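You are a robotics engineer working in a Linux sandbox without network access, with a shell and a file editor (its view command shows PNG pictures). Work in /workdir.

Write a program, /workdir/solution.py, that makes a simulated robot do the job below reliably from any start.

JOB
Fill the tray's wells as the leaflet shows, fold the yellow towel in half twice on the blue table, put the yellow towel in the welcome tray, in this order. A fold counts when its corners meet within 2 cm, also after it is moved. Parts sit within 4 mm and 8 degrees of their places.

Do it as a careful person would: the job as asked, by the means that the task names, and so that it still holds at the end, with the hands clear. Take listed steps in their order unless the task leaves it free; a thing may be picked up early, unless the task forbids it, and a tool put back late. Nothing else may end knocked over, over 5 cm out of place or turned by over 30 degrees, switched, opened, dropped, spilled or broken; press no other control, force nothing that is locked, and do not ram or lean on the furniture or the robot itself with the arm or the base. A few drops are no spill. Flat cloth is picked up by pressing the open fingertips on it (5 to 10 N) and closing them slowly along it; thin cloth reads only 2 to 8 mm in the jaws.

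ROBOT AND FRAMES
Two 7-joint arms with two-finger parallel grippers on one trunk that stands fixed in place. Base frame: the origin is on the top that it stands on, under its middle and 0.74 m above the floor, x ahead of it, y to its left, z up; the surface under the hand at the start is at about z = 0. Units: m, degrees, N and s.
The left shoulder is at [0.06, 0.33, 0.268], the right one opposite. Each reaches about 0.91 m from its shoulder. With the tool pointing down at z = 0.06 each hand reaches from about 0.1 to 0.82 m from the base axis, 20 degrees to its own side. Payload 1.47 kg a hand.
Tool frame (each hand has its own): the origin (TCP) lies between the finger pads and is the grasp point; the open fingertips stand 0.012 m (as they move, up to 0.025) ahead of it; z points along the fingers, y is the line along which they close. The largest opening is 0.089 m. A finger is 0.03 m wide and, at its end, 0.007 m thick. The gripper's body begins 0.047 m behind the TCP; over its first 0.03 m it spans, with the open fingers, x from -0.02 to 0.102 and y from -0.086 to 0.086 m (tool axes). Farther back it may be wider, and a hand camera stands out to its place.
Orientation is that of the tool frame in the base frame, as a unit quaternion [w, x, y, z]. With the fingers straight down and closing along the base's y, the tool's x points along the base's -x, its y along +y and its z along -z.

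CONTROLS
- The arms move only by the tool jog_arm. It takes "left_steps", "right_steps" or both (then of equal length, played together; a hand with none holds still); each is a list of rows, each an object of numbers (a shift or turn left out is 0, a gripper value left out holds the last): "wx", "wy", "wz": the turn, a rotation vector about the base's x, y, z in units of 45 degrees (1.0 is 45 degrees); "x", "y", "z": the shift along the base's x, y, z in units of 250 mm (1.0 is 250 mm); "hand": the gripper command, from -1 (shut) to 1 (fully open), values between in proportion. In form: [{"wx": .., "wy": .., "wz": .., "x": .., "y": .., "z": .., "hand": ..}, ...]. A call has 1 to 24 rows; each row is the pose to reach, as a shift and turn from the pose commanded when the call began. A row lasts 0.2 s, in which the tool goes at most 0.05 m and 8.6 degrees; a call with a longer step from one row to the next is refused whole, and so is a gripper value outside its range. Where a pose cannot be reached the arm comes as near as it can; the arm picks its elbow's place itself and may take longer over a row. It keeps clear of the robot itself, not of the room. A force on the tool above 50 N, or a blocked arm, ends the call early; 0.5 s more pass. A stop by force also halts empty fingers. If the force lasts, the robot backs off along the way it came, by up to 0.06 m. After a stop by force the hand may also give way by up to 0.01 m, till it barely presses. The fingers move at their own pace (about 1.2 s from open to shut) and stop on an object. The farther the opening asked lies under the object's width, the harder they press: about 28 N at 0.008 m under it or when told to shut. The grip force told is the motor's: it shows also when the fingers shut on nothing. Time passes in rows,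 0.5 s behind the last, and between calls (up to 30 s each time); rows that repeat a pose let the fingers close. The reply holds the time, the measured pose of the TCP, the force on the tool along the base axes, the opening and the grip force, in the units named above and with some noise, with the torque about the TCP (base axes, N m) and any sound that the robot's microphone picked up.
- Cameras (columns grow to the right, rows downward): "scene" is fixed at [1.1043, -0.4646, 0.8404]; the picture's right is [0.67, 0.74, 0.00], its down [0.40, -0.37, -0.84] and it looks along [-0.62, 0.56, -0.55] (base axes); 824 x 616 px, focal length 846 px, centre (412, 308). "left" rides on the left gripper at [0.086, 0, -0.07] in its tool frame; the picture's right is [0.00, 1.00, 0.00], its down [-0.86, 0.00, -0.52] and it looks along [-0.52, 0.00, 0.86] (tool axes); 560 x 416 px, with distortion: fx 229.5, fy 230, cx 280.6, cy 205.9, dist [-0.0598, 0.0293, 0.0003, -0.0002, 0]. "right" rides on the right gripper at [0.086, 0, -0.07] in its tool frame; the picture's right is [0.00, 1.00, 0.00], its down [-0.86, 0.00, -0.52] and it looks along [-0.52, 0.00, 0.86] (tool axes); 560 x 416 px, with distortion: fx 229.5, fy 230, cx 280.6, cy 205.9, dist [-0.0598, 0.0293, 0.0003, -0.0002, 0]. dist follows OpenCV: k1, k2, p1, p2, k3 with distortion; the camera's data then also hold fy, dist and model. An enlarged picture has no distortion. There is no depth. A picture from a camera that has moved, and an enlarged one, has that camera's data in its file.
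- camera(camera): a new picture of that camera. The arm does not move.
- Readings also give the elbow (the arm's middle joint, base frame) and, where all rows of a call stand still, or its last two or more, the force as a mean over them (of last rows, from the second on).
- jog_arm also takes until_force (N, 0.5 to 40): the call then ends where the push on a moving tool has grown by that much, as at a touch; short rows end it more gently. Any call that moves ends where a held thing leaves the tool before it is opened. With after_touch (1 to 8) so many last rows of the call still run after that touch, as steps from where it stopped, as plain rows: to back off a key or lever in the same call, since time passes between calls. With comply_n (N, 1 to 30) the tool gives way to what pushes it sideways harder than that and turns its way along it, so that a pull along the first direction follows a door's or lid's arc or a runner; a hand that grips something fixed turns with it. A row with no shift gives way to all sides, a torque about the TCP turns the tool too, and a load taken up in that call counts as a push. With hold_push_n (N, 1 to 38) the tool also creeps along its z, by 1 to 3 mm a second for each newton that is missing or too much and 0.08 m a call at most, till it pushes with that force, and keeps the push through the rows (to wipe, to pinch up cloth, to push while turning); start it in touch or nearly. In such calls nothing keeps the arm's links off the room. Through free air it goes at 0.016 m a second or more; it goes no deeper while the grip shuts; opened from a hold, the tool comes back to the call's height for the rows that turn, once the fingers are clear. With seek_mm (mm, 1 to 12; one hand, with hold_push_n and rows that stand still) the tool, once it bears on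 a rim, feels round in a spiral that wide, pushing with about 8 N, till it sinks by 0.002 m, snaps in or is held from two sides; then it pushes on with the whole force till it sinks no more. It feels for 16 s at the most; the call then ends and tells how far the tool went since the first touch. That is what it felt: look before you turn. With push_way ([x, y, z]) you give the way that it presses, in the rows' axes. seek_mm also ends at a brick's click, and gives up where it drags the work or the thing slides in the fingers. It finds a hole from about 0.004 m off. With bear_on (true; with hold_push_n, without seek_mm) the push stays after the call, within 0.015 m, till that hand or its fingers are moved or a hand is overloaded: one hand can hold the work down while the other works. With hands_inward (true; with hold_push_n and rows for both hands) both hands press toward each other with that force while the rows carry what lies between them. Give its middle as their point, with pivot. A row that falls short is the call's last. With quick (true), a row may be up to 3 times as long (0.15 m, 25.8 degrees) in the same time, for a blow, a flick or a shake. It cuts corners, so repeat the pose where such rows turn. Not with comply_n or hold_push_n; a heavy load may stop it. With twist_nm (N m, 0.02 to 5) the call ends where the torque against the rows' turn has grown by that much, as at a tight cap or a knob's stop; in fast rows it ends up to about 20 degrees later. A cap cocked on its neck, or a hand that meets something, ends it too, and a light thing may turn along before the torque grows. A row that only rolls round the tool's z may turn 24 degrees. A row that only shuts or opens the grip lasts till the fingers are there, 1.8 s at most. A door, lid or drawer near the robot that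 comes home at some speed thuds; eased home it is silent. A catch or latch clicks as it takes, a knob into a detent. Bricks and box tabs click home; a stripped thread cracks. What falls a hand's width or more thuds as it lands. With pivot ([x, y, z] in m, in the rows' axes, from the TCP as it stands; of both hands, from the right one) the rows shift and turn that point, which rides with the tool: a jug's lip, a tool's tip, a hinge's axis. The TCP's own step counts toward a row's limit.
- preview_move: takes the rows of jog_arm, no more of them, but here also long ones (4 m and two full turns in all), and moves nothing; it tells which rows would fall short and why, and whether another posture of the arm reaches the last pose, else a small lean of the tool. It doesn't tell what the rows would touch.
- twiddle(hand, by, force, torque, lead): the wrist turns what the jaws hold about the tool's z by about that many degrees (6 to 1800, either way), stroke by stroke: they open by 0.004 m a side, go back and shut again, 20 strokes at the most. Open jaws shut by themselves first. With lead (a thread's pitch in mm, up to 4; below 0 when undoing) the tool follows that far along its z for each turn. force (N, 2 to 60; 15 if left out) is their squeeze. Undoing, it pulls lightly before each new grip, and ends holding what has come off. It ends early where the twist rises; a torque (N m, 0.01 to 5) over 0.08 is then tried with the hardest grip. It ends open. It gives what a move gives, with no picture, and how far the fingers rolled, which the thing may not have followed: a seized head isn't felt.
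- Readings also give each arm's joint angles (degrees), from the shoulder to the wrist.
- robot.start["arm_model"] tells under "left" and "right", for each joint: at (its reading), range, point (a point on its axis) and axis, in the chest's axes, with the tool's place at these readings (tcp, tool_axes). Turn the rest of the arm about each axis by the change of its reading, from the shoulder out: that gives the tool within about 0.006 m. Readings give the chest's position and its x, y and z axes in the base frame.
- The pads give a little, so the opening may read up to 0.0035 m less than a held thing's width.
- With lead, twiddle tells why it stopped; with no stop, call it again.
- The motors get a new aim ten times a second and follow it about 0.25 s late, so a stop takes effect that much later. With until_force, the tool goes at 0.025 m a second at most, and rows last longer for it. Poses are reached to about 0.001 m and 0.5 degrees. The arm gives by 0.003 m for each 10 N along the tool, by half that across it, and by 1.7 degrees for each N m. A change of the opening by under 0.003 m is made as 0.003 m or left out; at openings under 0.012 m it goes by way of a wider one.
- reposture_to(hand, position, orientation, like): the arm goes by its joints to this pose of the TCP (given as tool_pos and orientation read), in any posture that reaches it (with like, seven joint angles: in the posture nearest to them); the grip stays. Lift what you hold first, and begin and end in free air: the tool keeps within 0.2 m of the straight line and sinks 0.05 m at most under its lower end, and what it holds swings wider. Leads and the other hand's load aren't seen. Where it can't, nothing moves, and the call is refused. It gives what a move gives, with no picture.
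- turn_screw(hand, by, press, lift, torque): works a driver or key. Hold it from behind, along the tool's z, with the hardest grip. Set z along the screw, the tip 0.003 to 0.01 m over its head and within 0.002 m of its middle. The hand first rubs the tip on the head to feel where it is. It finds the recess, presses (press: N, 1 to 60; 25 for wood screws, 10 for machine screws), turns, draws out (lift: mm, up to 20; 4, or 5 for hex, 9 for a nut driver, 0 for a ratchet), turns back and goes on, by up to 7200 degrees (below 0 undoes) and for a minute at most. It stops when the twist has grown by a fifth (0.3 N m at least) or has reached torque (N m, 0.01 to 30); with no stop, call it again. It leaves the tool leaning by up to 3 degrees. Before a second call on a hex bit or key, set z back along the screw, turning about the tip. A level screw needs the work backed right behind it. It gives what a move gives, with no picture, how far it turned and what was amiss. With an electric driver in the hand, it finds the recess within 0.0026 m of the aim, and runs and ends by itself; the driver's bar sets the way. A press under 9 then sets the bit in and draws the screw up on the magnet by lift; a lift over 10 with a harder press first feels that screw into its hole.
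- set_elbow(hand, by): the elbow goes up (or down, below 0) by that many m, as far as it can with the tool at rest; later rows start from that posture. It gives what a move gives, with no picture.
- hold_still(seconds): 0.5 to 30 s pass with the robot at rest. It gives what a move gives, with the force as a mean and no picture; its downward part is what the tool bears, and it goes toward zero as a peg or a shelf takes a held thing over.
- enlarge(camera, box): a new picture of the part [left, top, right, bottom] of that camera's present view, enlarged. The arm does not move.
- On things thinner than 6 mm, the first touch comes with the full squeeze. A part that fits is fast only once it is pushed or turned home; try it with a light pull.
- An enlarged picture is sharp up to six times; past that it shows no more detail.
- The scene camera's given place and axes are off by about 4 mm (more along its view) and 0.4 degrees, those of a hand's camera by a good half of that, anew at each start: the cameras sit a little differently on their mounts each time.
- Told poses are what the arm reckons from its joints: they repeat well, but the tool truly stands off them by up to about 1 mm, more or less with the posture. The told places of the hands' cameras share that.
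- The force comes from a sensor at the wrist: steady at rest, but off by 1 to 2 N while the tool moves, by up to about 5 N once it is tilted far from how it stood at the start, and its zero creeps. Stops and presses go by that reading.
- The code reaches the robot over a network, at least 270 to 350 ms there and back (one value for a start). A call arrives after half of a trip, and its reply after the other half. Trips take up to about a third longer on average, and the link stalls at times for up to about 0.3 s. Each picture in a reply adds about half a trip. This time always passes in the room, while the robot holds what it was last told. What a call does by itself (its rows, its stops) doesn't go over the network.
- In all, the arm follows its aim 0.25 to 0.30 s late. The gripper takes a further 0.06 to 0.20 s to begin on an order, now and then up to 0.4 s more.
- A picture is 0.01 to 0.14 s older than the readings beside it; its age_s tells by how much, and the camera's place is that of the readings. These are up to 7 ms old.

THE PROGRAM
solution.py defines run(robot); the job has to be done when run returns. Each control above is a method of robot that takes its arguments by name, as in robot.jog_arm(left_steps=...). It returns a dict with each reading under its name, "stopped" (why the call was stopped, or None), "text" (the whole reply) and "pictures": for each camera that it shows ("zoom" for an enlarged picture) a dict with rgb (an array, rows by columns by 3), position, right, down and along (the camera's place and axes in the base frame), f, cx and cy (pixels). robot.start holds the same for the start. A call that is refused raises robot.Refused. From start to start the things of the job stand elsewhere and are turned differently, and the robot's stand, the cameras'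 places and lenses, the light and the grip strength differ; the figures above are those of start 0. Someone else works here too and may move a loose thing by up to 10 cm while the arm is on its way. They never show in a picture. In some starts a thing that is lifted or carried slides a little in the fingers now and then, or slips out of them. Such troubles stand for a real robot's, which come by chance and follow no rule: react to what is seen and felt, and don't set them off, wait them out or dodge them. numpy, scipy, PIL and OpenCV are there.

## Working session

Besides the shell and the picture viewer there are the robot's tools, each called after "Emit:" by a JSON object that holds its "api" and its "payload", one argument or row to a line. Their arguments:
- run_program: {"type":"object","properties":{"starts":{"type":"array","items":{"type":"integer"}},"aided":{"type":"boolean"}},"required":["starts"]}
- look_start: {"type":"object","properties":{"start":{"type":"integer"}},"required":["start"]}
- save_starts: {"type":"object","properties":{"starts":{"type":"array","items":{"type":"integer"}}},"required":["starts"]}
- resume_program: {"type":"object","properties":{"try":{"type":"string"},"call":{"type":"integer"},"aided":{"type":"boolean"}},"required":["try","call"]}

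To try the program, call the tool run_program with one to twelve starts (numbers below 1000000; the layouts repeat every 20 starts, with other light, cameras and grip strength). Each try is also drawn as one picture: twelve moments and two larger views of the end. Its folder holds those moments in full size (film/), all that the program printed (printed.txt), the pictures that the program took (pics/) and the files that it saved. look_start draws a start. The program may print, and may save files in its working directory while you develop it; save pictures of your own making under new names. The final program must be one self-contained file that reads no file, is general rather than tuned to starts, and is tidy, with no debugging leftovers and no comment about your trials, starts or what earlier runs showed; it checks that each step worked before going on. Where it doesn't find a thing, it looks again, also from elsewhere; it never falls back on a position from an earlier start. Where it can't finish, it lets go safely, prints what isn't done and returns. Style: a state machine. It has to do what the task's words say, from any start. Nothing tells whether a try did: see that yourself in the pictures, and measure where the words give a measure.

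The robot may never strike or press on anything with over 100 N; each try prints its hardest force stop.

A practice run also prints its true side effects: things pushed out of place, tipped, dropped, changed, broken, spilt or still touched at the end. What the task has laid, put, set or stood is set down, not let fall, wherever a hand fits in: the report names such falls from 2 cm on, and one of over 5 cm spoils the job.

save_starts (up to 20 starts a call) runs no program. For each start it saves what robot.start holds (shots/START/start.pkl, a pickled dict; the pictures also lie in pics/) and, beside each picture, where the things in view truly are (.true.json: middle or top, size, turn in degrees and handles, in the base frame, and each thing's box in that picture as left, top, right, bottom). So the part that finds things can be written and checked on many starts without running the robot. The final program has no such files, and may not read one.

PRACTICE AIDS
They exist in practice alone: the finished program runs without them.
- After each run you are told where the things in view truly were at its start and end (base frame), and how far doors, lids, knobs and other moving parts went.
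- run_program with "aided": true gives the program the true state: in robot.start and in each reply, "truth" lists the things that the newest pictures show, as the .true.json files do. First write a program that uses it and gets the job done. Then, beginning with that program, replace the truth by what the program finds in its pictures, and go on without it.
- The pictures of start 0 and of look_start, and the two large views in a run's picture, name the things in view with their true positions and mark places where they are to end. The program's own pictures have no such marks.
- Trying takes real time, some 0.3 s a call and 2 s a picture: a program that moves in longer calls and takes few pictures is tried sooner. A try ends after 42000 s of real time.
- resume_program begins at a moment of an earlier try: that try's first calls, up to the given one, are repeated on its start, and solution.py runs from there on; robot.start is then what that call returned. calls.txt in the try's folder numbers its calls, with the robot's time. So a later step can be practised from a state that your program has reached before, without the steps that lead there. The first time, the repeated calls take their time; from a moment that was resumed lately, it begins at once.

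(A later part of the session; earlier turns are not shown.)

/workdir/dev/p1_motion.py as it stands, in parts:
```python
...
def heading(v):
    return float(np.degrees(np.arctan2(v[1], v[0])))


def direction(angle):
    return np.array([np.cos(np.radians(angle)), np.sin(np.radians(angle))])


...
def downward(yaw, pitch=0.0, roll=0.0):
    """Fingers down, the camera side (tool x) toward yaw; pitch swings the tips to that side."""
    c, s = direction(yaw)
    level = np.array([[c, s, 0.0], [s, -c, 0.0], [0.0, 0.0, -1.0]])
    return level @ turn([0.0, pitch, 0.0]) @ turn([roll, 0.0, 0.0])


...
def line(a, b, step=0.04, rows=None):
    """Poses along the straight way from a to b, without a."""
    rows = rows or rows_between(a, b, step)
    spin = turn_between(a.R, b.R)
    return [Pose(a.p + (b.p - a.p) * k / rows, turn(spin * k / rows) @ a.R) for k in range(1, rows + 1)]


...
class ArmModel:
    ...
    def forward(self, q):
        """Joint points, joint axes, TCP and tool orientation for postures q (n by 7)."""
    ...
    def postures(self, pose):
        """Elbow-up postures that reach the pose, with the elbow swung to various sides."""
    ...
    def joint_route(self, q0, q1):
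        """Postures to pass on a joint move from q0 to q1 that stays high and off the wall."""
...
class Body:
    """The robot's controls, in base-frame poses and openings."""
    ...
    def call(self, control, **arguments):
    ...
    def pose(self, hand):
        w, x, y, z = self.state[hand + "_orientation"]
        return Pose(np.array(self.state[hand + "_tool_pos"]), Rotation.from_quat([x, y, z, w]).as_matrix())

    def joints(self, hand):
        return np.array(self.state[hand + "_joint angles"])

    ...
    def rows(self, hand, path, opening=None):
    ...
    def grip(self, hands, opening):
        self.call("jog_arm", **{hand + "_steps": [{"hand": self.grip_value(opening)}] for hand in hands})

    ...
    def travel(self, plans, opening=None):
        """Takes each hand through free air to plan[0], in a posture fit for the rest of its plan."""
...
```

Emit:
{"api": "run_program", "payload": {
  "starts": [0,2,4,5,6,8,9,10,11,12,14,17],
  "aided": true
}}

```text
start 0: the program ran to its end; ended at 183 s after 99 calls; force stops 0; side effects: none; picture: runs/011_start0/film.png
truly, at the start (base frame, m): oak welcome tray middle [0.231, 0.631, 0.017], turned -168.0 degrees; blue tooth tumbler middle [0.416, -0.024, 0.043], turned -115.0 degrees; little shampoo bottle middle [0.173, -0.052, 0.039], turned -3.0 degrees; little gel bottle middle [0.103, 0.21, 0.043], turned -34.0 degrees; little lotion bottle middle [0.395, 0.061, 0.046], turned -12.0 degrees; wrapped rose soap middle [0.079, -0.085, 0.031], turned 41.0 degrees; yellow towel middle [0.315, 0.212, 0.023], its own corners [[0.236, 0.146, 0.009], [0.335, 0.295, 0.003], [0.315, 0.238, 0.07], [0.381, 0.068, 0.003]], 25% lying open; blue table top [0.17, 0.3, 0.0], turned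 90.0 degrees; welcome tray top [0.194, 0.623, 0.006], turned -168.0 degrees
truly, at the end (base frame, m): oak welcome tray middle [0.231, 0.63, 0.017], turned -168.0 degrees; blue tooth tumbler middle [0.357, 0.539, 0.049], turned 27.0 degrees; little shampoo bottle middle [0.344, 0.604, 0.045], turned 177.0 degrees; little gel bottle middle [0.332, 0.656, 0.049], turned 132.0 degrees; little lotion bottle middle [0.321, 0.707, 0.052], turned 132.0 degrees; wrapped rose soap middle [0.31, 0.76, 0.037], turned -168.0 degrees; yellow towel middle [0.315, 0.212, 0.023], its own corners [[0.236, 0.146, 0.009], [0.335, 0.295, 0.003], [0.315, 0.238, 0.07], [0.386, 0.066, 0.003]], 25% lying open; blue table top [0.17, 0.3, 0.0], turned 90.0 degrees; welcome tray top [0.194, 0.623, 0.006], turned -168.0 degrees
tumbler left well [0, 1] dz 0.0002 w 0.0551 0.0551 t 43.8
shampoo left well [0, 0] dz 0.0002 w 0.0302 0.0302 t 77.2
gel left well [0, 0] dz -0.0001 w 0.0281 0.0281 t 110.0
lotion left well [0, 0] dz 0.0002 w 0.0256 0.0256 t 137.9
soap left well [1, 0] dz 0.0006 w 0.0490 0.0490 t 175.2

start 2: the program ran to its end; ended at 197 s after 113 calls; force stops 0; side effects: none; picture: runs/011_start2/film.png
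truly, at the start (base frame, m): oak welcome tray middle [0.279, 0.588, 0.017], turned 89.0 degrees; blue tooth tumbler middle [0.282, -0.175, 0.043], turned 56.0 degrees; little shampoo bottle middle [0.462, -0.267, 0.039], turned 36.0 degrees; little gel bottle middle [0.44, 0.154, 0.043], turned 27.0 degrees; little lotion bottle middle [0.186, -0.314, 0.046], turned 37.0 degrees; wrapped rose soap middle [0.377, -0.16, 0.031], turned 74.0 degrees; yellow towel middle [0.32, 0.12, 0.022], its own corners [[0.247, 0.049, 0.009], [0.325, 0.209, 0.003], [0.337, 0.138, 0.063], [0.415, -0.011, 0.003]], 26% lying open; blue table top [0.17, 0.2, 0.0], turned 90.0 degrees; welcome tray top [0.279, 0.626, 0.006], turned 89.0 degrees
truly, at the end (base frame, m): oak welcome tray middle [0.279, 0.589, 0.017], turned 89.0 degrees; blue tooth tumbler middle [0.437, 0.389, 0.028], turned -6.0 degrees; little shampoo bottle middle [0.229, 0.486, 0.045], turned 105.0 degrees; little gel bottle middle [0.283, 0.485, 0.049], turned 28.0 degrees; little lotion bottle middle [0.332, 0.485, 0.052], turned 78.0 degrees; wrapped rose soap middle [0.386, 0.483, 0.037], turned -91.0 degrees; yellow towel middle [0.32, 0.12, 0.022], its own corners [[0.247, 0.049, 0.009], [0.325, 0.209, 0.003], [0.337, 0.138, 0.063], [0.415, -0.011, 0.003]], 26% lying open; blue table top [0.17, 0.2, 0.0], turned 90.0 degrees; welcome tray top [0.28, 0.627, 0.006], turned 89.0 degrees
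tumbler SETBACK reposture_to was refused: it found no way there; nothing moved
tumbler lying {'name': 'blue tooth tumbler', 'centre': [0.437, 0.389, 0.028], 'size': [0.058, 0.055, 0.085], 'yaw': -6.0, 'tilt': 89, 'foot_top_z': [-0.007, 0.062]}
shampoo SETBACK the left hand fell short of its aim
shampoo in hand off [ 0.     -0.0004  0.0055] 0
shampoo left well [0, 0] dz -0.0007 w 0.0302 0.0302 t 75.8
gel left well [0, 0] dz -0.0004 w 0.0281 0.0281 t 100.9
lotion left well [-1, 0] dz 0.0003 w 0.0259 0.0256 t 136.4
soap SETBACK stopped in row 3 (left hand): the held thing left the tool
soap left well [-1, 0] dz -0.0008 w 0.0490 0.0490 t 190.8

start 4: the program ran to its end; ended at 213 s after 116 calls; force stops 0; side effects: none; picture: runs/011_start4/film.png
truly, at the start (base frame, m): oak welcome tray middle [0.273, 0.624, 0.017], turned -23.0 degrees; blue tooth tumbler middle [0.354, -0.119, 0.043], turned 166.0 degrees; little shampoo bottle middle [0.469, 0.168, 0.039], turned 167.0 degrees; little gel bottle middle [0.334, -0.006, 0.043], turned -125.0 degrees; little lotion bottle middle [0.443, -0.151, 0.046], turned 38.0 degrees; wrapped rose soap middle [0.193, 0.015, 0.031], turned -22.0 degrees; yellow towel middle [0.277, 0.201, 0.022], its own corners [[0.193, 0.143, 0.009], [0.295, 0.287, 0.003], [0.298, 0.216, 0.062], [0.348, 0.055, 0.003]], 25% lying open; blue table top [0.17, 0.3, 0.0], turned 90.0 degrees; welcome tray top [0.308, 0.608, 0.006], turned -23.0 degrees
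truly, at the end (base frame, m): oak welcome tray middle [0.273, 0.624, 0.017], turned -23.0 degrees; blue tooth tumbler middle [0.222, 0.772, 0.049], turned 103.0 degrees; little shampoo bottle middle [0.197, 0.71, 0.045], turned 81.0 degrees; little gel bottle middle [0.175, 0.662, 0.049], turned 169.0 degrees; little lotion bottle middle [0.157, 0.618, 0.053], turned -15.0 degrees; wrapped rose soap middle [0.14, 0.58, 0.047], turned -23.0 degrees; yellow towel middle [0.277, 0.201, 0.022], its own corners [[0.193, 0.143, 0.009], [0.295, 0.287, 0.003], [0.298, 0.216, 0.062], [0.348, 0.055, 0.003]], 25% lying open; blue table top [0.17, 0.3, 0.0], turned 90.0 degrees; welcome tray top [0.308, 0.609, 0.006], turned -23.0 degrees
tumbler MOVED [ 0.354 -0.119  0.   ] [ 0.43  -0.055  0.   ]
tumbler in hand off [-0.0003  0.0006 -0.0032] 0
tumbler left well [0, 0] dz -0.0001 w 0.0560 0.0545 t 38.5
shampoo left well [0, 0] dz -0.0006 w 0.0305 0.0305 t 71.5
gel left well [0, 0] dz -0.0004 w 0.0285 0.0280 t 109.1
lotion in hand off [-0.0006  0.0004 -0.0058] 0
lotion left well [0, 0] dz -0.0001 w 0.0260 0.0255 t 146.2
soap in hand off [-0.0002 -0.0001 -0.0046] 0
soap left well [-1, 1] dz 0.0235 w 0.0493 0.0488 t 199.9

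start 5: the program ran to its end; ended at 159 s after 85 calls; force stops 0; side effects: none; picture: runs/011_start5/film.png
truly, at the start (base frame, m): oak welcome tray middle [0.248, 0.593, 0.017], turned -104.0 degrees; blue tooth tumbler middle [0.211, -0.018, 0.043], turned -99.0 degrees; little shampoo bottle middle [0.409, 0.096, 0.039], turned -29.0 degrees; little gel bottle middle [0.424, 0.011, 0.043], turned -124.0 degrees; little lotion bottle middle [0.479, 0.168, 0.046], turned 62.0 degrees; wrapped rose soap middle [0.411, -0.125, 0.031], turned -126.0 degrees; yellow towel middle [0.298, 0.215, 0.022], its own corners [[0.217, 0.152, 0.008], [0.317, 0.3, 0.003], [0.284, 0.246, 0.063], [0.374, 0.067, 0.003]], 25% lying open; blue table top [0.17, 0.3, 0.0], turned 90.0 degrees; welcome tray top [0.239, 0.556, 0.006], turned -104.0 degrees
truly, at the end (base frame, m): oak welcome tray middle [0.248, 0.593, 0.017], turned -104.0 degrees; blue tooth tumbler middle [0.387, 0.665, 0.049], turned 135.0 degrees; little shampoo bottle middle [0.321, 0.682, 0.045], turned 159.0 degrees; little gel bottle middle [0.269, 0.695, 0.049], turned 76.0 degrees; little lotion bottle middle [0.22, 0.708, 0.052], turned -96.0 degrees; wrapped rose soap middle [0.445, -0.138, 0.01], turned -139.0 degrees; yellow towel middle [0.298, 0.215, 0.022], its own corners [[0.217, 0.152, 0.008], [0.317, 0.3, 0.003], [0.284, 0.246, 0.063], [0.374, 0.067, 0.003]], 25% lying open; blue table top [0.17, 0.3, 0.0], turned 90.0 degrees; welcome tray top [0.239, 0.556, 0.006], turned -104.0 degrees
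tumbler left well [0, 0] dz 0.0001 w 0.0555 0.0555 t 37.5
shampoo in hand off [-0.0005 -0.0007 -0.0034] 0
shampoo left well [0, 0] dz 0.0002 w 0.0303 0.0303 t 69.4
gel left well [0, 0] dz 0.0001 w 0.0285 0.0285 t 100.9
lotion in hand off [-0.0014 -0.     -0.0055] 0
lotion left well [0, 0] dz -0.0003 w 0.0259 0.0255 t 131.7
soap SETBACK stopped in row 3 (left hand): the held thing left the tool
soap lying {'name': 'wrapped rose soap', 'centre': [0.445, -0.138, 0.01], 'size': [0.049, 0.019, 0.062], 'yaw': -139.0, 'tilt': 90, 'foot_top_z': [0.0, 0.019]}

start 6: the program ran to its end; ended at 158 s after 87 calls; force stops 0; side effects: none; picture: runs/011_start6/film.png
truly, at the start (base frame, m): oak welcome tray middle [0.242, 0.632, 0.017], turned 163.0 degrees; blue tooth tumbler middle [0.408, -0.069, 0.043], turned 44.0 degrees; little shampoo bottle middle [0.212, 0.071, 0.039], turned -161.0 degrees; little gel bottle middle [0.145, -0.098, 0.043], turned 16.0 degrees; little lotion bottle middle [0.351, 0.041, 0.046], turned 17.0 degrees; wrapped rose soap middle [0.185, -0.17, 0.031], turned 57.0 degrees; yellow towel middle [0.278, 0.205, 0.021], its own corners [[0.192, 0.151, 0.009], [0.3, 0.291, 0.003], [0.306, 0.214, 0.054], [0.347, 0.059, 0.003]], 26% lying open; welcome tray top [0.206, 0.644, 0.006], turned 163.0 degrees
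truly, at the end (base frame, m): oak welcome tray middle [0.242, 0.633, 0.017], turned 163.0 degrees; blue tooth tumbler middle [0.308, 0.491, 0.049], turned 163.0 degrees; little shampoo bottle middle [0.328, 0.555, 0.045], turned -31.0 degrees; little gel bottle middle [0.343, 0.606, 0.049], turned 163.0 degrees; little lotion bottle middle [0.358, 0.656, 0.052], turned 132.0 degrees; wrapped rose soap middle [0.374, 0.708, 0.037], turned 163.0 degrees; yellow towel middle [0.278, 0.205, 0.021], its own corners [[0.192, 0.151, 0.009], [0.3, 0.291, 0.003], [0.306, 0.214, 0.054], [0.347, 0.059, 0.003]], 26% lying open; blue table top [0.17, 0.3, 0.0], turned 90.0 degrees; welcome tray top [0.206, 0.644, 0.006], turned 163.0 degrees
tumbler left well [0, 0] dz 0.0004 w 0.0572 0.0572 t 33.2
shampoo left well [0, 0] dz 0.0000 w 0.0304 0.0304 t 61.7
gel left well [0, 0] dz -0.0005 w 0.0284 0.0284 t 92.5
lotion left well [0, 0] dz -0.0006 w 0.0256 0.0256 t 119.4
soap left well [0, 0] dz 0.0100 w 0.0488 0.0488 t 150.8

start 8: the program ran to its end; ended at 268 s after 144 calls; force stops 0; side effects: tray gel on the floor; picture: runs/011_start8/film.png
truly, at the start (base frame, m): oak welcome tray middle [0.257, 0.594, 0.017], turned 16.0 degrees; blue tooth tumbler middle [0.359, -0.006, 0.043], turned -116.0 degrees; little shampoo bottle middle [0.235, -0.139, 0.039], turned -123.0 degrees; little gel bottle middle [0.471, 0.075, 0.043], turned -102.0 degrees; little lotion bottle middle [0.066, 0.123, 0.046], turned 23.0 degrees; wrapped rose soap middle [0.377, -0.098, 0.031], turned -101.0 degrees; yellow towel middle [0.29, 0.237, 0.023], its own corners [[0.208, 0.178, 0.009], [0.306, 0.323, 0.003], [0.298, 0.262, 0.066], [0.364, 0.094, 0.003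]], 26% lying open; blue table top [0.17, 0.3, 0.0], turned 90.0 degrees; welcome tray top [0.294, 0.604, 0.006], turned 16.0 degrees; welcome tray leaflet middle [-0.047, 0.688, 0.133], turned 90.0 degrees
truly, at the end (base frame, m): oak welcome tray middle [0.257, 0.594, 0.017], turned 16.0 degrees; blue tooth tumbler middle [0.395, 0.086, 0.028], turned 128.0 degrees; little shampoo bottle middle [0.143, 0.613, 0.045], turned -135.0 degrees; little gel bottle middle [0.549, 0.106, -0.697], turned -107.0 degrees; little lotion bottle middle [0.171, 0.516, 0.053], turned 25.0 degrees; wrapped rose soap middle [0.183, 0.476, 0.047], turned 16.0 degrees; yellow towel middle [0.29, 0.237, 0.023], its own corners [[0.208, 0.178, 0.009], [0.306, 0.323, 0.003], [0.298, 0.262, 0.066], [0.364, 0.094, 0.003]], 26% lying open; blue table top [0.17, 0.3, 0.0], turned 90.0 degrees; welcome tray top [0.294, 0.604, 0.006], turned 16.0 degrees
tumbler SETBACK stopped in row 3 (left hand): the held thing left the tool
tumbler lying {'name': 'blue tooth tumbler', 'centre': [0.397, 0.083, 0.028], 'size': [0.058, 0.055, 0.085], 'yaw': 128.0, 'tilt': 89, 'foot_top_z': [-0.003, 0.059]}
shampoo left well [0, 0] dz 0.0003 w 0.0304 0.0304 t 50.8
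gel in hand off [ 0.39   -0.455  -0.7852] 0
gel SETBACK the left hand fell short of its aim
gel in hand off [ 0.3907 -0.4546 -0.7838] 0
gel SETBACK the left hand fell short of its aim
gel in hand off [ 0.3905 -0.4558 -0.785 ] 0
gel SETBACK the left hand fell short of its aim
gel in hand off [ 0.3907 -0.455  -0.7846] 0
gel SETBACK the left hand fell short of its aim
lotion left well [0, 0] dz 0.0002 w 0.0260 0.0256 t 210.8
soap in hand off [ 0.0002 -0.0004 -0.0076] 0
soap left well [-1, 1] dz 0.0205 w 0.0492 0.0488 t 260.7

start 9: the program ran to its end; ended at 164 s after 100 calls; force stops 0; side effects: none; picture: runs/011_start9/film.png
truly, at the start (base frame, m): oak welcome tray middle [0.269, 0.602, 0.017], turned 64.0 degrees; blue tooth tumbler middle [0.433, -0.142, 0.043], turned -74.0 degrees; little shampoo bottle middle [0.258, -0.081, 0.039], turned -115.0 degrees; little gel bottle middle [0.422, -0.034, 0.043], turned 27.0 degrees; little lotion bottle middle [0.129, -0.217, 0.046], turned 49.0 degrees; wrapped rose soap middle [0.22, -0.148, 0.031], turned -147.0 degrees; yellow towel middle [0.325, 0.119, 0.022], its own corners [[0.245, 0.054, 0.008], [0.335, 0.207, 0.003], [0.346, 0.136, 0.061], [0.407, -0.02, 0.003]], 26% lying open; blue table top [0.17, 0.2, 0.0], turned 90.0 degrees; welcome tray top [0.286, 0.636, 0.006], turned 64.0 degrees
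truly, at the end (base frame, m): oak welcome tray middle [0.269, 0.602, 0.017], turned 64.0 degrees; blue tooth tumbler middle [0.118, 0.56, 0.049], turned -42.0 degrees; little shampoo bottle middle [0.18, 0.531, 0.045], turned -71.0 degrees; little gel bottle middle [0.415, 0.215, 0.014], turned 39.0 degrees; little lotion bottle middle [0.129, -0.217, 0.046], turned 49.0 degrees; wrapped rose soap middle [0.322, 0.46, 0.037], turned 64.0 degrees; yellow towel middle [0.325, 0.119, 0.022], its own corners [[0.245, 0.054, 0.008], [0.335, 0.207, 0.003], [0.346, 0.136, 0.061], [0.407, -0.02, 0.003]], 26% lying open; blue table top [0.17, 0.2, 0.0], turned 90.0 degrees; welcome tray top [0.286, 0.636, 0.006], turned 64.0 degrees
tumbler left well [-1, 0] dz -0.0004 w 0.0568 0.0572 t 42.9
shampoo left well [1, 0] dz -0.0006 w 0.0300 0.0300 t 74.7
gel SETBACK stopped in row 7 (left hand): the held thing left the tool
gel lying {'name': 'little gel bottle', 'centre': [0.415, 0.215, 0.014], 'size': [0.028, 0.028, 0.085], 'yaw': 39.0, 'tilt': 90, 'foot_top_z': [-0.001, 0.029]}
lotion SETBACK reposture_to was refused: it found no way there; nothing moved
lotion SETBACK reposture_to was refused: it found no way there; nothing moved
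lotion SETBACK reposture_to was refused: it found no way there; nothing moved
lotion SETBACK reposture_to was refused: it found no way there; nothing moved
soap SETBACK stopped in row 3 (left hand): the held thing left the tool
soap left well [-1, 0] dz -0.0004 w 0.0189 0.0189 t 155.9

start 10: the program ran to its end; ended at 222 s after 139 calls; force stops 0; side effects: none; picture: runs/011_start10/film.png
truly, at the start (base frame, m): oak welcome tray middle [0.308, 0.49, 0.017], turned -172.0 degrees; blue tooth tumbler middle [0.097, -0.13, 0.043], turned 95.0 degrees; little shampoo bottle middle [0.194, -0.315, 0.039], turned 138.0 degrees; little gel bottle middle [0.225, 0.0, 0.043], turned 18.0 degrees; little lotion bottle middle [0.015, -0.127, 0.046], turned -110.0 degrees; wrapped rose soap middle [0.422, -0.265, 0.031], turned -115.0 degrees; yellow towel middle [0.331, 0.113, 0.022], its own corners [[0.246, 0.057, 0.009], [0.351, 0.199, 0.003], [0.34, 0.132, 0.067], [0.403, -0.032, 0.003]], 26% lying open; blue table top [0.17, 0.2, 0.0], turned 90.0 degrees; welcome tray top [0.271, 0.485, 0.006], turned -172.0 degrees
truly, at the end (base frame, m): oak welcome tray middle [0.314, 0.468, 0.017], turned -174.0 degrees; blue tooth tumbler middle [0.44, 0.376, 0.059], turned -111.0 degrees; little shampoo bottle middle [0.405, 0.434, 0.046], turned -135.0 degrees; little gel bottle middle [0.412, 0.526, 0.043], turned -179.0 degrees; little lotion bottle middle [0.015, -0.127, 0.046], turned -110.0 degrees; wrapped rose soap middle [0.407, 0.588, 0.037], turned -174.0 degrees; yellow towel middle [0.331, 0.113, 0.022], its own corners [[0.246, 0.057, 0.009], [0.351, 0.199, 0.003], [0.34, 0.132, 0.067], [0.403, -0.032, 0.003]], 26%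 lying open; blue table top [0.17, 0.2, 0.0], turned 90.0 degrees; welcome tray top [0.276, 0.465, 0.006], turned -174.0 degrees
tumbler left well [-1, 1] dz 0.0169 w 0.0557 0.0540 t 57.4
shampoo SETBACK the left hand fell short of its aim
shampoo SETBACK the left hand fell short of its aim
shampoo in hand off [-0.0023  0.0206  0.0029] 68
shampoo left well [0, 0] dz 0.0075 w 0.0305 0.0300 t 97.0
gel in hand off [-0.0004  0.0043  0.0008] 36
gel left well [-1, 1] dz 0.0116 w 0.0283 0.0281 t 147.8
lotion SETBACK the left hand fell short of its aim
lotion SETBACK the left hand fell short of its aim
lotion SETBACK the left hand fell short of its aim
lotion SETBACK the left hand fell short of its aim
soap SETBACK the left hand fell short of its aim
soap SETBACK the left hand fell short of its aim
soap in hand off [-0.0001  0.0029  0.0001] 0
soap left well [1, 0] dz 0.0000 w 0.0487 0.0487 t 214.1

start 11: the program ran to its end; ended at 185 s after 117 calls; force stops 0; side effects: none; picture: runs/011_start11/film.png
truly, at the start (base frame, m): oak welcome tray middle [0.277, 0.674, 0.017], turned 71.0 degrees; blue tooth tumbler middle [0.058, 0.103, 0.043], turned 22.0 degrees; little shampoo bottle middle [0.057, -0.23, 0.039], turned -120.0 degrees; little gel bottle middle [0.178, -0.194, 0.043], turned -112.0 degrees; little lotion bottle middle [0.467, 0.098, 0.046], turned 123.0 degrees; wrapped rose soap middle [0.138, 0.051, 0.031], turned -73.0 degrees; yellow towel middle [0.278, 0.285, 0.022], its own corners [[0.211, 0.203, 0.009], [0.272, 0.373, 0.003], [0.281, 0.31, 0.063], [0.389, 0.167, 0.003]], 26% lying open; welcome tray top [0.289, 0.71, 0.006], turned 71.0 degrees
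truly, at the end (base frame, m): oak welcome tray middle [0.278, 0.674, 0.017], turned 71.0 degrees; blue tooth tumbler middle [0.134, 0.614, 0.049], turned 100.0 degrees; little shampoo bottle middle [0.057, -0.23, 0.039], turned -120.0 degrees; little gel bottle middle [0.247, 0.574, 0.049], turned -48.0 degrees; little lotion bottle middle [0.297, 0.557, 0.052], turned 131.0 degrees; wrapped rose soap middle [0.349, 0.541, 0.061], turned -109.0 degrees; yellow towel middle [0.278, 0.285, 0.022], its own corners [[0.211, 0.203, 0.009], [0.272, 0.373, 0.003], [0.281, 0.31, 0.063], [0.389, 0.167, 0.003]], 26% lying open; welcome tray top [0.291, 0.71, 0.006], turned 71.0 degrees
tumbler left well [0, 0] dz 0.0008 w 0.0568 0.0568 t 42.3
shampoo SETBACK the left hand fell short of its aim
shampoo SETBACK reposture_to was refused: it found no way there; nothing moved
shampoo SETBACK the left hand fell short of its aim
shampoo SETBACK reposture_to was refused: it found no way there; nothing moved
gel left well [-1, 0] dz -0.0009 w 0.0281 0.0281 t 100.4
lotion left well [1, 0] dz -0.0006 w 0.0256 0.0256 t 128.0
soap left well [-1, 1] dz 0.0229 w 0.0488 0.0488 t 178.6

start 12: the program ran to its end; ended at 167 s after 94 calls; force stops 0; side effects: none; picture: runs/011_start12/film.png
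truly, at the start (base frame, m): oak welcome tray middle [0.236, 0.597, 0.017], turned -11.0 degrees; blue tooth tumbler middle [0.268, -0.116, 0.043], turned -103.0 degrees; little shampoo bottle middle [0.454, -0.154, 0.039], turned 117.0 degrees; little gel bottle middle [0.208, 0.112, 0.043], turned -108.0 degrees; little lotion bottle middle [0.226, -0.023, 0.046], turned 153.0 degrees; wrapped rose soap middle [0.3, -0.239, 0.031], turned -141.0 degrees; yellow towel middle [0.293, 0.185, 0.022], its own corners [[0.187, 0.163, 0.009], [0.324, 0.272, 0.003], [0.275, 0.224, 0.064], [0.39, 0.053, 0.007]], 25% lying open; welcome tray top [0.273, 0.59, 0.006], turned -11.0 degrees
truly, at the end (base frame, m): oak welcome tray middle [0.236, 0.597, 0.017], turned -11.0 degrees; blue tooth tumbler middle [0.156, 0.731, 0.049], turned -144.0 degrees; little shampoo bottle middle [0.142, 0.665, 0.045], turned 64.0 degrees; little gel bottle middle [0.133, 0.612, 0.049], turned -71.0 degrees; little lotion bottle middle [0.123, 0.562, 0.052], turned 124.0 degrees; wrapped rose soap middle [0.468, 0.279, 0.025], turned -177.0 degrees; yellow towel middle [0.293, 0.185, 0.022], its own corners [[0.189, 0.167, 0.007], [0.324, 0.272, 0.003], [0.275, 0.224, 0.064], [0.39, 0.053, 0.007]], 25% lying open; blue table top [0.17, 0.3, 0.0], turned 90.0 degrees; welcome tray top [0.273, 0.59, 0.006], turned -11.0 degrees
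tumbler left well [0, 0] dz -0.0001 w 0.0564 0.0560 t 35.1
shampoo left well [0, 0] dz -0.0004 w 0.0304 0.0304 t 66.0
gel left well [0, 0] dz 0.0005 w 0.0279 0.0279 t 104.7
lotion left well [0, 0] dz 0.0049 w 0.0256 0.0256 t 136.9
soap SETBACK reposture_to was refused: it found no way there; nothing moved
soap lying {'name': 'wrapped rose soap', 'centre': [0.468, 0.279, 0.025], 'size': [0.049, 0.019, 0.062], 'yaw': -177.0, 'tilt': 90, 'foot_top_z': [0.0, 0.049]}

start 14: the program ran to its end; ended at 194 s after 114 calls; force stops 0; side effects: none; picture: runs/011_start14/film.png
truly, at the start (base frame, m): oak welcome tray middle [0.29, 0.633, 0.017], turned 66.0 degrees; blue tooth tumbler middle [0.177, -0.103, 0.043], turned 90.0 degrees; little shampoo bottle middle [0.229, -0.011, 0.039], turned -170.0 degrees; little gel bottle middle [0.094, -0.015, 0.043], turned 9.0 degrees; little lotion bottle middle [0.334, -0.135, 0.046], turned 171.0 degrees; wrapped rose soap middle [0.445, -0.028, 0.031], turned -55.0 degrees; yellow towel middle [0.285, 0.247, 0.022], its own corners [[0.215, 0.169, 0.009], [0.28, 0.336, 0.003], [0.279, 0.276, 0.068], [0.397, 0.128, 0.003]], 26% lying open; blue table top [0.17, 0.3, 0.0], turned 90.0 degrees; welcome tray top [0.306, 0.668, 0.006], turned 66.0 degrees
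truly, at the end (base frame, m): oak welcome tray middle [0.29, 0.633, 0.017], turned 66.0 degrees; blue tooth tumbler middle [0.142, 0.586, 0.049], turned 126.0 degrees; little shampoo bottle middle [0.203, 0.559, 0.045], turned -128.0 degrees; little gel bottle middle [0.252, 0.537, 0.049], turned 6.0 degrees; little lotion bottle middle [0.298, 0.515, 0.052], turned -159.0 degrees; wrapped rose soap middle [0.345, 0.487, 0.046], turned -113.0 degrees; yellow towel middle [0.285, 0.247, 0.022], its own corners [[0.215, 0.169, 0.009], [0.28, 0.336, 0.003], [0.279, 0.276, 0.068], [0.397, 0.128, 0.003]], 26% lying open; blue table top [0.17, 0.3, 0.0], turned 90.0 degrees; welcome tray top [0.306, 0.668, 0.006], turned 66.0 degrees
tumbler MOVED [ 0.177 -0.103  0.   ] [ 0.257 -0.075  0.   ]
tumbler left well [0, 0] dz 0.0006 w 0.0559 0.0556 t 39.8
shampoo left well [0, 0] dz -0.0000 w 0.0304 0.0304 t 71.2
gel left well [0, 0] dz 0.0001 w 0.0281 0.0281 t 108.2
lotion left well [-1, 0] dz -0.0004 w 0.0256 0.0256 t 141.1
soap left well [-1, 1] dz 0.0221 w 0.0488 0.0488 t 188.1

start 17: the program ran to its end; ended at 180 s after 109 calls; force stops 0; side effects: none; picture: runs/011_start17/film.png
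truly, at the start (base frame, m): oak welcome tray middle [0.237, 0.612, 0.017], turned 14.0 degrees; blue tooth tumbler middle [0.198, 0.092, 0.043], turned -134.0 degrees; little shampoo bottle middle [0.081, -0.111, 0.039], turned 133.0 degrees; little gel bottle middle [0.116, 0.08, 0.043], turned -37.0 degrees; little lotion bottle middle [0.111, -0.165, 0.046], turned 15.0 degrees; wrapped rose soap middle [0.452, -0.171, 0.031], turned -16.0 degrees; yellow towel middle [0.298, 0.215, 0.022], its own corners [[0.217, 0.152, 0.008], [0.317, 0.299, 0.003], [0.284, 0.246, 0.063], [0.374, 0.067, 0.003]], 25% lying open; blue table top [0.17, 0.3, 0.0], turned 90.0 degrees; welcome tray top [0.274, 0.621, 0.006], turned 14.0 degrees
truly, at the end (base frame, m): oak welcome tray middle [0.237, 0.613, 0.017], turned 14.0 degrees; blue tooth tumbler middle [0.108, 0.7, 0.049], turned -148.0 degrees; little shampoo bottle middle [0.125, 0.635, 0.045], turned 89.0 degrees; little gel bottle middle [0.137, 0.584, 0.049], turned -31.0 degrees; little lotion bottle middle [0.111, -0.165, 0.046], turned 15.0 degrees; wrapped rose soap middle [0.163, 0.48, 0.037], turned -166.0 degrees; yellow towel middle [0.298, 0.215, 0.022], its own corners [[0.217, 0.152, 0.008], [0.317, 0.299, 0.003], [0.284, 0.246, 0.063], [0.374, 0.067, 0.003]], 25% lying open; blue table top [0.17, 0.3, 0.0], turned 90.0 degrees; welcome tray top [0.274, 0.622, 0.006], turned 14.0 degrees
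tumbler left well [0, 0] dz -0.0001 w 0.0548 0.0548 t 39.9
shampoo SETBACK the left hand fell short of its aim
shampoo left well [1, 0] dz -0.0004 w 0.0304 0.0304 t 81.0
gel in hand off [0.001  0.0015 0.0012] 0
gel left well [0, 0] dz -0.0002 w 0.0279 0.0279 t 117.7
lotion SETBACK the left hand fell short of its aim
lotion SETBACK the left hand fell short of its aim
lotion SETBACK the left hand fell short of its aim
lotion SETBACK the left hand fell short of its aim
soap left well [0, 0] dz 0.0007 w 0.0493 0.0493 t 172.3
```

```bash
cd /workdir; for s in 2 5 8 9 12; do echo "== $s"; grep -n -B3 -A0 -E "left the tool|REFUSED|heard|sound" runs/011_start$s/log.txt | grep -v camera | sed -E "s/hardest press[^N]*N//; s/'(left|right)_steps': /\1/g; s/jog_arm //" | cut -c1-260 | head -14; done
```

```text
== 2
12-11 t=23/52 {left1}  |l [0.282, -0.1742, 0.0682] o=0.0569 F=[0.2, -0.2, 0.5] e=0.19
13-12 t=24/56 {left3}  |l [0.2818, -0.1747, 0.1827] o=0.0569 F=[0.3, 0.1, -1.2] e=0.16
14-13 t=27/64 reposture_to {'hand': 'left'}  |l [0.3786, 0.309, 0.2749] o=0.0569 F=[0.0, 0.1, -0.8] e=-0.02
15:14 reposture_to {'hand': 'left'} REFUSED it found no way there; nothing moved
16:15 t=28/70 {left2}  |l [0.3783, 0.3083, 0.2002] o=0.0799 F=[0.1, 0.2, -0.1] e=-0.01 heard: thud
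--
105-# hover soap left 84
106-85 t=151/422 {left3, 'until_force': 6}  |l [0.3774, -0.1607, 0.0561] o=0.0709 F=[0.5, 0.2, 0.2] e=0.27
107-86 t=153/427 {left1}  |l [0.3774, -0.1608, 0.0562] o=0.049 F=[0.6, 0.0, 0.4] e=0.27
108:87 t=154/432 {left3}  |l [0.3762, -0.1601, 0.1714] o=0.0432 F=[0.2, -0.3, 0.3] e=0.24 stopped in row 3 (left hand): the held thing left the tool; the commanded pose is now the measured one
== 5
98-# hover soap left 77
99-78 t=147/404 {left3, 'until_force': 6}  |l [0.4102, -0.1257, 0.0558] o=0.0707 F=[-0.2, 0.0, -0.1] e=0.26
100-79 t=149/409 {left1}  |l [0.4106, -0.1254, 0.056] o=0.0492 F=[-0.2, -0.1, -0.1] e=0.26
101:80 t=151/416 {left3}  |l [0.4108, -0.1246, 0.1717] o=0.0433 F=[0.2, 0.1, -0.2] e=0.23 heard: thud stopped in row 3 (left hand): the held thing left the tool; the commanded pose is now the measured one
== 8
10-# hover tumbler left 9
11-10 t=20/45 {left2, 'until_force': 6}  |l [0.3582, -0.0063, 0.0677] o=0.0768 F=[-0.2, -0.2, -0.2] e=0.17
12-11 t=22/50 {left1}  |l [0.359, -0.0053, 0.0677] o=0.0552 F=[-0.4, -0.3, 0.1] e=0.17
13:12 t=23/55 {left3}  |l [0.3588, -0.0062, 0.1827] o=0.0488 F=[-0.1, -0.3, -0.3] e=0.09 stopped in row 3 (left hand): the held thing left the tool; the commanded pose is now the measured one
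14:13 t=25/63 {left1}  |l [0.3586, -0.0062, 0.2002] o=0.0796 F=[-0.1, 0.0, -0.4] e=0.08 heard: thud, thud
== 9
58-47 t=89/244 {left3, 'until_force': 6}  |l [0.4206, -0.0343, 0.0594] o=0.0504 F=[-0.2, 0.2, 0.0] e=0.04
59-48 t=91/253 {left1}  |l [0.4212, -0.035, 0.0595] o=0.0283 F=[-0.4, 0.3, 0.0] e=0.04
60-49 t=93/258 {left3}  |l [0.4221, -0.0337, 0.1753] o=0.0283 F=[0.1, -0.2, -0.3] e=0.03
61:50 t=95/264 {left15}  |l [0.4649, 0.2454, 0.1768] o=0.0231 F=[-0.2, -0.2, -0.2] e=0.06 heard: thud stopped in row 7 (left hand): the held thing left the tool; the commanded pose is now the measured one
62-51 t=97/269 {left1}  |l [0.4644, 0.2457, 0.2001] o=0.08 F=[-0.2, 0.0, -0.1] e=0.05
65:54 reposture_to {'hand': 'left'} REFUSED it found no way there; nothing moved
66-55 t=99/278 {left1}  |l [0.4645, 0.2457, 0.2001] o=0.08 F=[-0.2, 0.1, -0.1] e=0.05
69:58 reposture_to {'hand': 'left'} REFUSED it found no way there; nothing moved
70-59 t=102/286 {left1}  |l [0.4645, 0.2457, 0.2001] o=0.08 F=[-0.3, 0.2, -0.1] e=0.05
73:62 reposture_to {'hand': 'left'} REFUSED it found no way there; nothing moved
74-63 t=104/295 {left1}  |l [0.4645, 0.2457, 0.2001] o=0.08 F=[-0.3, 0.2, -0.1] e=0.05
77:66 reposture_to {'hand': 'left'} REFUSED it found no way there; nothing moved
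--
84-# hover soap left 72
== 12
107-86 t=155/453 {left1}  |l [0.2997, -0.2392, 0.0561] o=0.0488 F=[0.0, 0.1, 0.1] e=0.18
108-87 t=157/461 {left3}  |l [0.299, -0.2396, 0.17] o=0.0488 F=[0.2, 0.1, -0.7] e=0.17
109-88 t=160/470 reposture_to {'hand': 'left'}  |l [0.4097, 0.3211, 0.317] o=0.0488 F=[0.1, -0.2, -0.8] e=0.00
110:89 reposture_to {'hand': 'left'} REFUSED it found no way there; nothing moved
111:90 t=162/475 {left3}  |l [0.4101, 0.321, 0.2009] o=0.0804 F=[0.4, 0.2, 0.2] e=0.01 heard: thud
```

```bash
cd /workdir; grep -h -E "short|out of reach" runs/011_start*/log.txt | sed -E "s/hardest press[^N]*N//; s/'(left|right)_steps': /\1/g; s/jog_arm //; s/F=\[[^]]*\]//" | cut -c1-300 | head -24
```

```text
41 t=68/204 {left3, 'until_force': 6}  |l [0.1947, -0.3136, 0.116] o=0.0528  e=0.20 left hand out of reach, approached as far as the arm can: row 1 (row 1: the arm would meet the robot's body; short by 0.005 m and 0.0 degrees)
45 t=73/215 {left8}  |l [0.1949, -0.3139, 0.1582] o=0.0528  e=0.20 left hand out of reach, approached as far as the arm can: row 1 (row 1: the arm would meet the other arm; short by 0.002 m and 4.0 degrees)
96 t=158/493 {left5}  |l [0.1407, -0.1129, 0.1435] o=0.048  e=0.17 left hand out of reach, approached as far as the arm can: row 2 (row 2: the arm would meet the other arm; short by 0.025 m and 6.0 degrees)
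100 t=162/505 {left5}  |l [0.1181, -0.1182, 0.1893] o=0.048  e=0.16 left hand out of reach, approached as far as the arm can: row 2 (row 2: the arm would meet the other arm; short by 0.03 m and 8.0 degrees)
104 t=166/520 {left11}  |l [0.1158, -0.1177, 0.1987] o=0.048  e=0.16 left hand out of reach, approached as far as the arm can: row 1 (row 1: the arm would meet the other arm; short by 0.008 m and 5.0 degrees)
108 t=171/532 {left11}  |l [0.1142, -0.1184, 0.1992] o=0.048  e=0.16 left hand out of reach, approached as far as the arm can: row 1 (row 1: the arm would meet the other arm; short by 0.009 m and 6.0 degrees)
112 t=175/544 {left8}  |l [0.1147, -0.119, 0.2001] o=0.0713  e=0.16 left hand out of reach, approached as far as the arm can: row 1 (row 1: the arm would meet the other arm; short by 0.041 m and 7.0 degrees)
116 t=179/555 {left8}  |l [0.1149, -0.119, 0.2] o=0.0413  e=0.18 left hand out of reach, approached as far as the arm can: row 1 (row 1: the arm would meet the other arm; short by 0.044 m and 6.0 degrees)
28 t=54/134 {left9}  |l [0.1445, -0.2089, 0.1437] o=0.0532  e=0.12 left hand out of reach, approached as far as the arm can: row 8 (row 8: the arm would meet the other arm; short by 0.046 m and 6.0 degrees)
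29 t=56/138 {left2}  |l [0.1452, -0.2083, 0.1432] o=0.08  e=0.12 left hand out of reach, approached as far as the arm can: row 1 (row 1: the arm would meet the other arm; short by 0.028 m and 0.0 degrees)
37 t=65/163 {left20}  |l [0.1509, -0.1814, 0.1626] o=0.0528  e=0.10 left hand out of reach, approached as far as the arm can: row 14 (row 14: the arm would meet the other arm; short by 0.012 m and 6.0 degrees)
38 t=67/167 {left1}  |l [0.1505, -0.1809, 0.1752] o=0.08  e=0.10 left hand out of reach, approached as far as the arm can: row 1 (row 1: the arm would meet the other arm; short by 0.025 m and 0.0 degrees)
27 t=50/136 {left5}  |l [0.1047, -0.1079, 0.1399] o=0.0528  e=0.07 left hand out of reach, approached as far as the arm can: row 5 (row 5: the arm would meet the other arm; short by 0.024 m and 0.0 degrees)
28 t=52/140 {left2}  |l [0.1055, -0.1076, 0.1398] o=0.0801  e=0.07 left hand out of reach, approached as far as the arm can: row 1 (row 1: the arm would meet the other arm; short by 0.03 m and 0.0 degrees)
70 t=128/368 {left1}  |l [0.1231, -0.1608, 0.1402] o=0.048  e=0.16 left hand out of reach, approached as far as the arm can: row 1 (row 1: the arm would meet the other arm; short by 0.013 m and 0.0 degrees)
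71 t=129/371 {left2}  |l [0.123, -0.161, 0.141] o=0.0801  e=0.16 left hand out of reach, approached as far as the arm can: row 1 (row 1: the arm would meet the other arm; short by 0.029 m and 0.0 degrees)
74 t=132/381 {left7}  |l [0.1205, -0.1619, 0.1407] o=0.048  e=0.15 left hand out of reach, approached as far as the arm can: row 3 (row 3: the arm would meet the other arm; short by 0.002 m and 7.0 degrees)
76 t=133/386 {left5, 'until_force': 6}  |l [0.1205, -0.162, 0.1407] o=0.048  e=0.15 left hand out of reach, approached as far as the arm can: row 1 (row 1: the arm would meet the other arm; short by 0.015 m and 7.0 degrees)
77 t=135/390 {left2}  |l [0.1204, -0.1617, 0.145] o=0.0801  e=0.15 left hand out of reach, approached as far as the arm can: row 1 (row 1: the arm would meet the other arm; short by 0.026 m and 0.0 degrees)
80 t=137/398 {left8}  |l [0.1186, -0.1629, 0.1435] o=0.048  e=0.16 left hand out of reach, approached as far as the arm can: row 2 (row 2: the arm would meet the other arm; short by 0.001 m and 6.0 degrees)
82 t=139/403 {left7, 'until_force': 6}  |l [0.1185, -0.1628, 0.1435] o=0.048  e=0.16 left hand out of reach, approached as far as the arm can: row 1 (row 1: the arm would meet the other arm; short by 0.011 m and 7.0 degrees)
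83 t=140/406 {left2}  |l [0.1185, -0.1628, 0.1434] o=0.0801  e=0.16 left hand out of reach, approached as far as the arm can: row 1 (row 1: the arm would meet the other arm; short by 0.028 m and 0.0 degrees)
86 t=143/416 {left12}  |l [0.1179, -0.1636, 0.1435] o=0.048  e=0.15 left hand out of reach, approached as far as the arm can: row 2 (row 2: the arm would meet the other arm; short by 0.001 m and 9.0 degrees)
88 t=144/421 {left11, 'until_force': 6}  |l [0.1179, -0.1635, 0.1435] o=0.048  e=0.16 left hand out of reach, approached as far as the arm can: row 1 (row 1: the arm would meet the other arm; short by 0.007 m and 7.0 degrees)
```

```bash
cd /workdir/dev; cat > x3.py <<'E'
from p4_plan import *
import pickle,re
def run(robot):
    b=Body(robot); rng=np.random.default_rng(int(robot.start['left_tool_pos'][0]*1e4)); D=[]; shown=0
    for rnd in range(10):
        h=HANDS[rnd%2]; o=HANDS[1-rnd%2]; sd=SIDE[h]
        az=-sd*rng.uniform(25,65); po=Pose(at(SHOULDER[o]+rng.uniform(0.42,0.55)*direction(az),0.3),downward(az))
        try:
            b.travel({o:[po]})
            ph=Pose(np.array([rng.uniform(0.3,0.4),sd*rng.uniform(-0.1,0.1),0.17]),downward(-sd*40+rng.uniform(-150,150)))
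            qs=b.arms[h].postures(ph); q=qs[rng.integers(len(qs))]
            route=b.arms[h].joint_route(b.joints(h),q)
            if route is None: b.travel({h:[ph]})
            else:
                _,_,T,Rs=b.arms[h].forward(np.array(route))
                for qq,p,R in zip(route,T,Rs):
                    x,y,z,w=Rotation.from_matrix(R).as_quat().tolist(); b.call('reposture_to',hand=h,position=p.tolist(),orientation=[w,x,y,z],like=qq.tolist())
            b.grip([h],0.055)
        except Setback as e: print('setback',e); continue
        here=b.pose(h)
        for k in range(40):
            kind=k%4
            if kind==0: xy=SHOULDER[h]+rng.uniform(0.02,0.1)*direction(rng.uniform(-110,30)*sd)
            elif kind==1: xy=SHOULDER[o]+rng.uniform(0.02,0.14)*direction(rng.uniform(-10,100)*sd)
            else: xy=np.array([rng.uniform(-0.03,0.05),rng.uniform(-0.25,0.25)])
            yaw=heading(here.R[:,0])+rng.uniform(-70,70)
            goal=Pose(at(xy,rng.uniform(0.05,0.2)),downward(yaw,rng.choice([0,0,-20,20,-35,35])))
            mid=Pose(here.p+(goal.p-here.p)*0.4,goal.R); path=line(here,mid,rows=3)+line(mid,goal,rows=21)
            try: r=robot.preview_move(**{h+'_steps':b.rows(h,path)})
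            except robot.Refused as e: print('ref',e); continue
            if shown<2: print(list(r.keys()),r['text'][:700]); shown+=1
            D.append((h,b.joints(h),b.joints(o),[(p.p,p.R) for p in path],r['text']))
        try: b.travel({h:[Pose(np.array([0.42,sd*0.5,0.3]),downward(sd*20))]})
        except Setback as e: print('setback',e)
    pickle.dump(D,open('prev.pkl','wb'))
E
cat > /workdir/solution.py <<'E'
import sys; sys.path.insert(0,'/workdir/dev')
from x3 import run
E
```

```text
(no output)
```

Emit:
{"api": "run_program", "payload": {
  "starts": [3,7]
}}

```text
start 3: the program ran to its end; ended at 247 s after 448 calls; force stops 0; side effects: none; picture: runs/012_start3/film.png
truly, at the start (base frame, m): oak welcome tray middle [0.278, 0.709, 0.017], turned 125.0 degrees; blue tooth tumbler middle [0.201, 0.076, 0.043], turned -2.0 degrees; little shampoo bottle middle [0.461, 0.031, 0.039], turned 49.0 degrees; little gel bottle middle [0.186, -0.256, 0.043], turned 174.0 degrees; little lotion bottle middle [0.175, -0.148, 0.046], turned -123.0 degrees; wrapped rose soap middle [0.432, -0.107, 0.031], turned 125.0 degrees; yellow towel middle [0.329, 0.279, 0.022], its own corners [[0.257, 0.205, 0.01], [0.336, 0.366, 0.003], [0.34, 0.299, 0.065], [0.427, 0.148, 0.003]], 25% lying open; welcome tray top [0.256, 0.74, 0.006], turned 125.0 degrees
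truly, at the end (base frame, m): oak welcome tray middle [0.278, 0.709, 0.017], turned 125.0 degrees; blue tooth tumbler middle [0.201, 0.076, 0.043], turned -2.0 degrees; little shampoo bottle middle [0.461, 0.031, 0.039], turned 49.0 degrees; little gel bottle middle [0.186, -0.256, 0.043], turned 174.0 degrees; little lotion bottle middle [0.175, -0.148, 0.046], turned -123.0 degrees; wrapped rose soap middle [0.432, -0.107, 0.031], turned 125.0 degrees; yellow towel middle [0.329, 0.279, 0.022], its own corners [[0.257, 0.205, 0.01], [0.336, 0.366, 0.003], [0.34, 0.299, 0.065], [0.427, 0.148, 0.003]], 25% lying open; blue table top [0.17, 0.3, 0.0], turned 90.0 degrees; welcome tray top [0.256, 0.74, 0.006], turned 125.0 degrees
['stopped', 'text', 'left hand would fall short', 'pictures'] left hand would fall short: row 3, 4, 5, 6, 7, 8, 9, 10, 11, 12, 13, 14, 15, 16, 17, 18, 19, 20, 21, 22, 23, 24 (row 3: joint 4 at its end (1 is at the shoulder); short by 0.016 m and 8.0 degrees; no clear posture reaches the last pose from here)
['stopped', 'text', 'left hand would fall short', 'pictures'] left hand would fall short: row 16, 17, 18, 19, 20, 21, 22, 23, 24 (row 16: the arm would meet the robot's body; short by 0.01 m and 0.0 degrees; no clear posture reaches the last pose from here)

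start 7: the program ran to its end; ended at 296 s after 449 calls; force stops 0; side effects: none; picture: runs/012_start7/film.png
truly, at the start (base frame, m): oak welcome tray middle [0.259, 0.708, 0.017], turned -23.0 degrees; blue tooth tumbler middle [0.122, -0.016, 0.043], turned -131.0 degrees; little shampoo bottle middle [0.467, 0.087, 0.039], turned 137.0 degrees; little gel bottle middle [0.47, -0.152, 0.043], turned -100.0 degrees; little lotion bottle middle [0.299, 0.036, 0.046], turned -69.0 degrees; wrapped rose soap middle [0.261, -0.236, 0.031], turned -153.0 degrees; yellow towel middle [0.303, 0.252, 0.022], its own corners [[0.211, 0.206, 0.009], [0.332, 0.335, 0.003], [0.331, 0.266, 0.062], [0.358, 0.098, 0.003]], 26% lying open; blue table top [0.17, 0.3, 0.0], turned 90.0 degrees; welcome tray top [0.294, 0.693, 0.006], turned -23.0 degrees
truly, at the end (base frame, m): oak welcome tray middle [0.259, 0.708, 0.017], turned -23.0 degrees; blue tooth tumbler middle [0.122, -0.016, 0.043], turned -131.0 degrees; little shampoo bottle middle [0.467, 0.087, 0.039], turned 137.0 degrees; little gel bottle middle [0.47, -0.152, 0.043], turned -100.0 degrees; little lotion bottle middle [0.299, 0.036, 0.046], turned -69.0 degrees; wrapped rose soap middle [0.261, -0.236, 0.031], turned -153.0 degrees; yellow towel middle [0.303, 0.252, 0.022], its own corners [[0.211, 0.206, 0.009], [0.332, 0.335, 0.003], [0.331, 0.266, 0.062], [0.358, 0.098, 0.003]], 26% lying open; blue table top [0.17, 0.3, 0.0], turned 90.0 degrees; welcome tray top [0.294, 0.693, 0.006], turned -23.0 degrees
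['stopped', 'text', 'left hand would fall short', 'pictures'] left hand would fall short: row 17, 18, 19, 20, 21, 22, 23, 24 (row 17: the arm would meet the robot's body; short by 0.009 m and 0.0 degrees; no clear posture reaches the last pose from here)
['stopped', 'text', 'left hand would fall short', 'pictures'] left hand would fall short: row 11, 12, 13, 14, 15, 16, 17, 18, 19, 20, 21, 22, 23, 24 (row 11: the arm would meet the other arm; short by 0.01 m and 0.0 degrees; no clear posture reaches the last pose from here)
```

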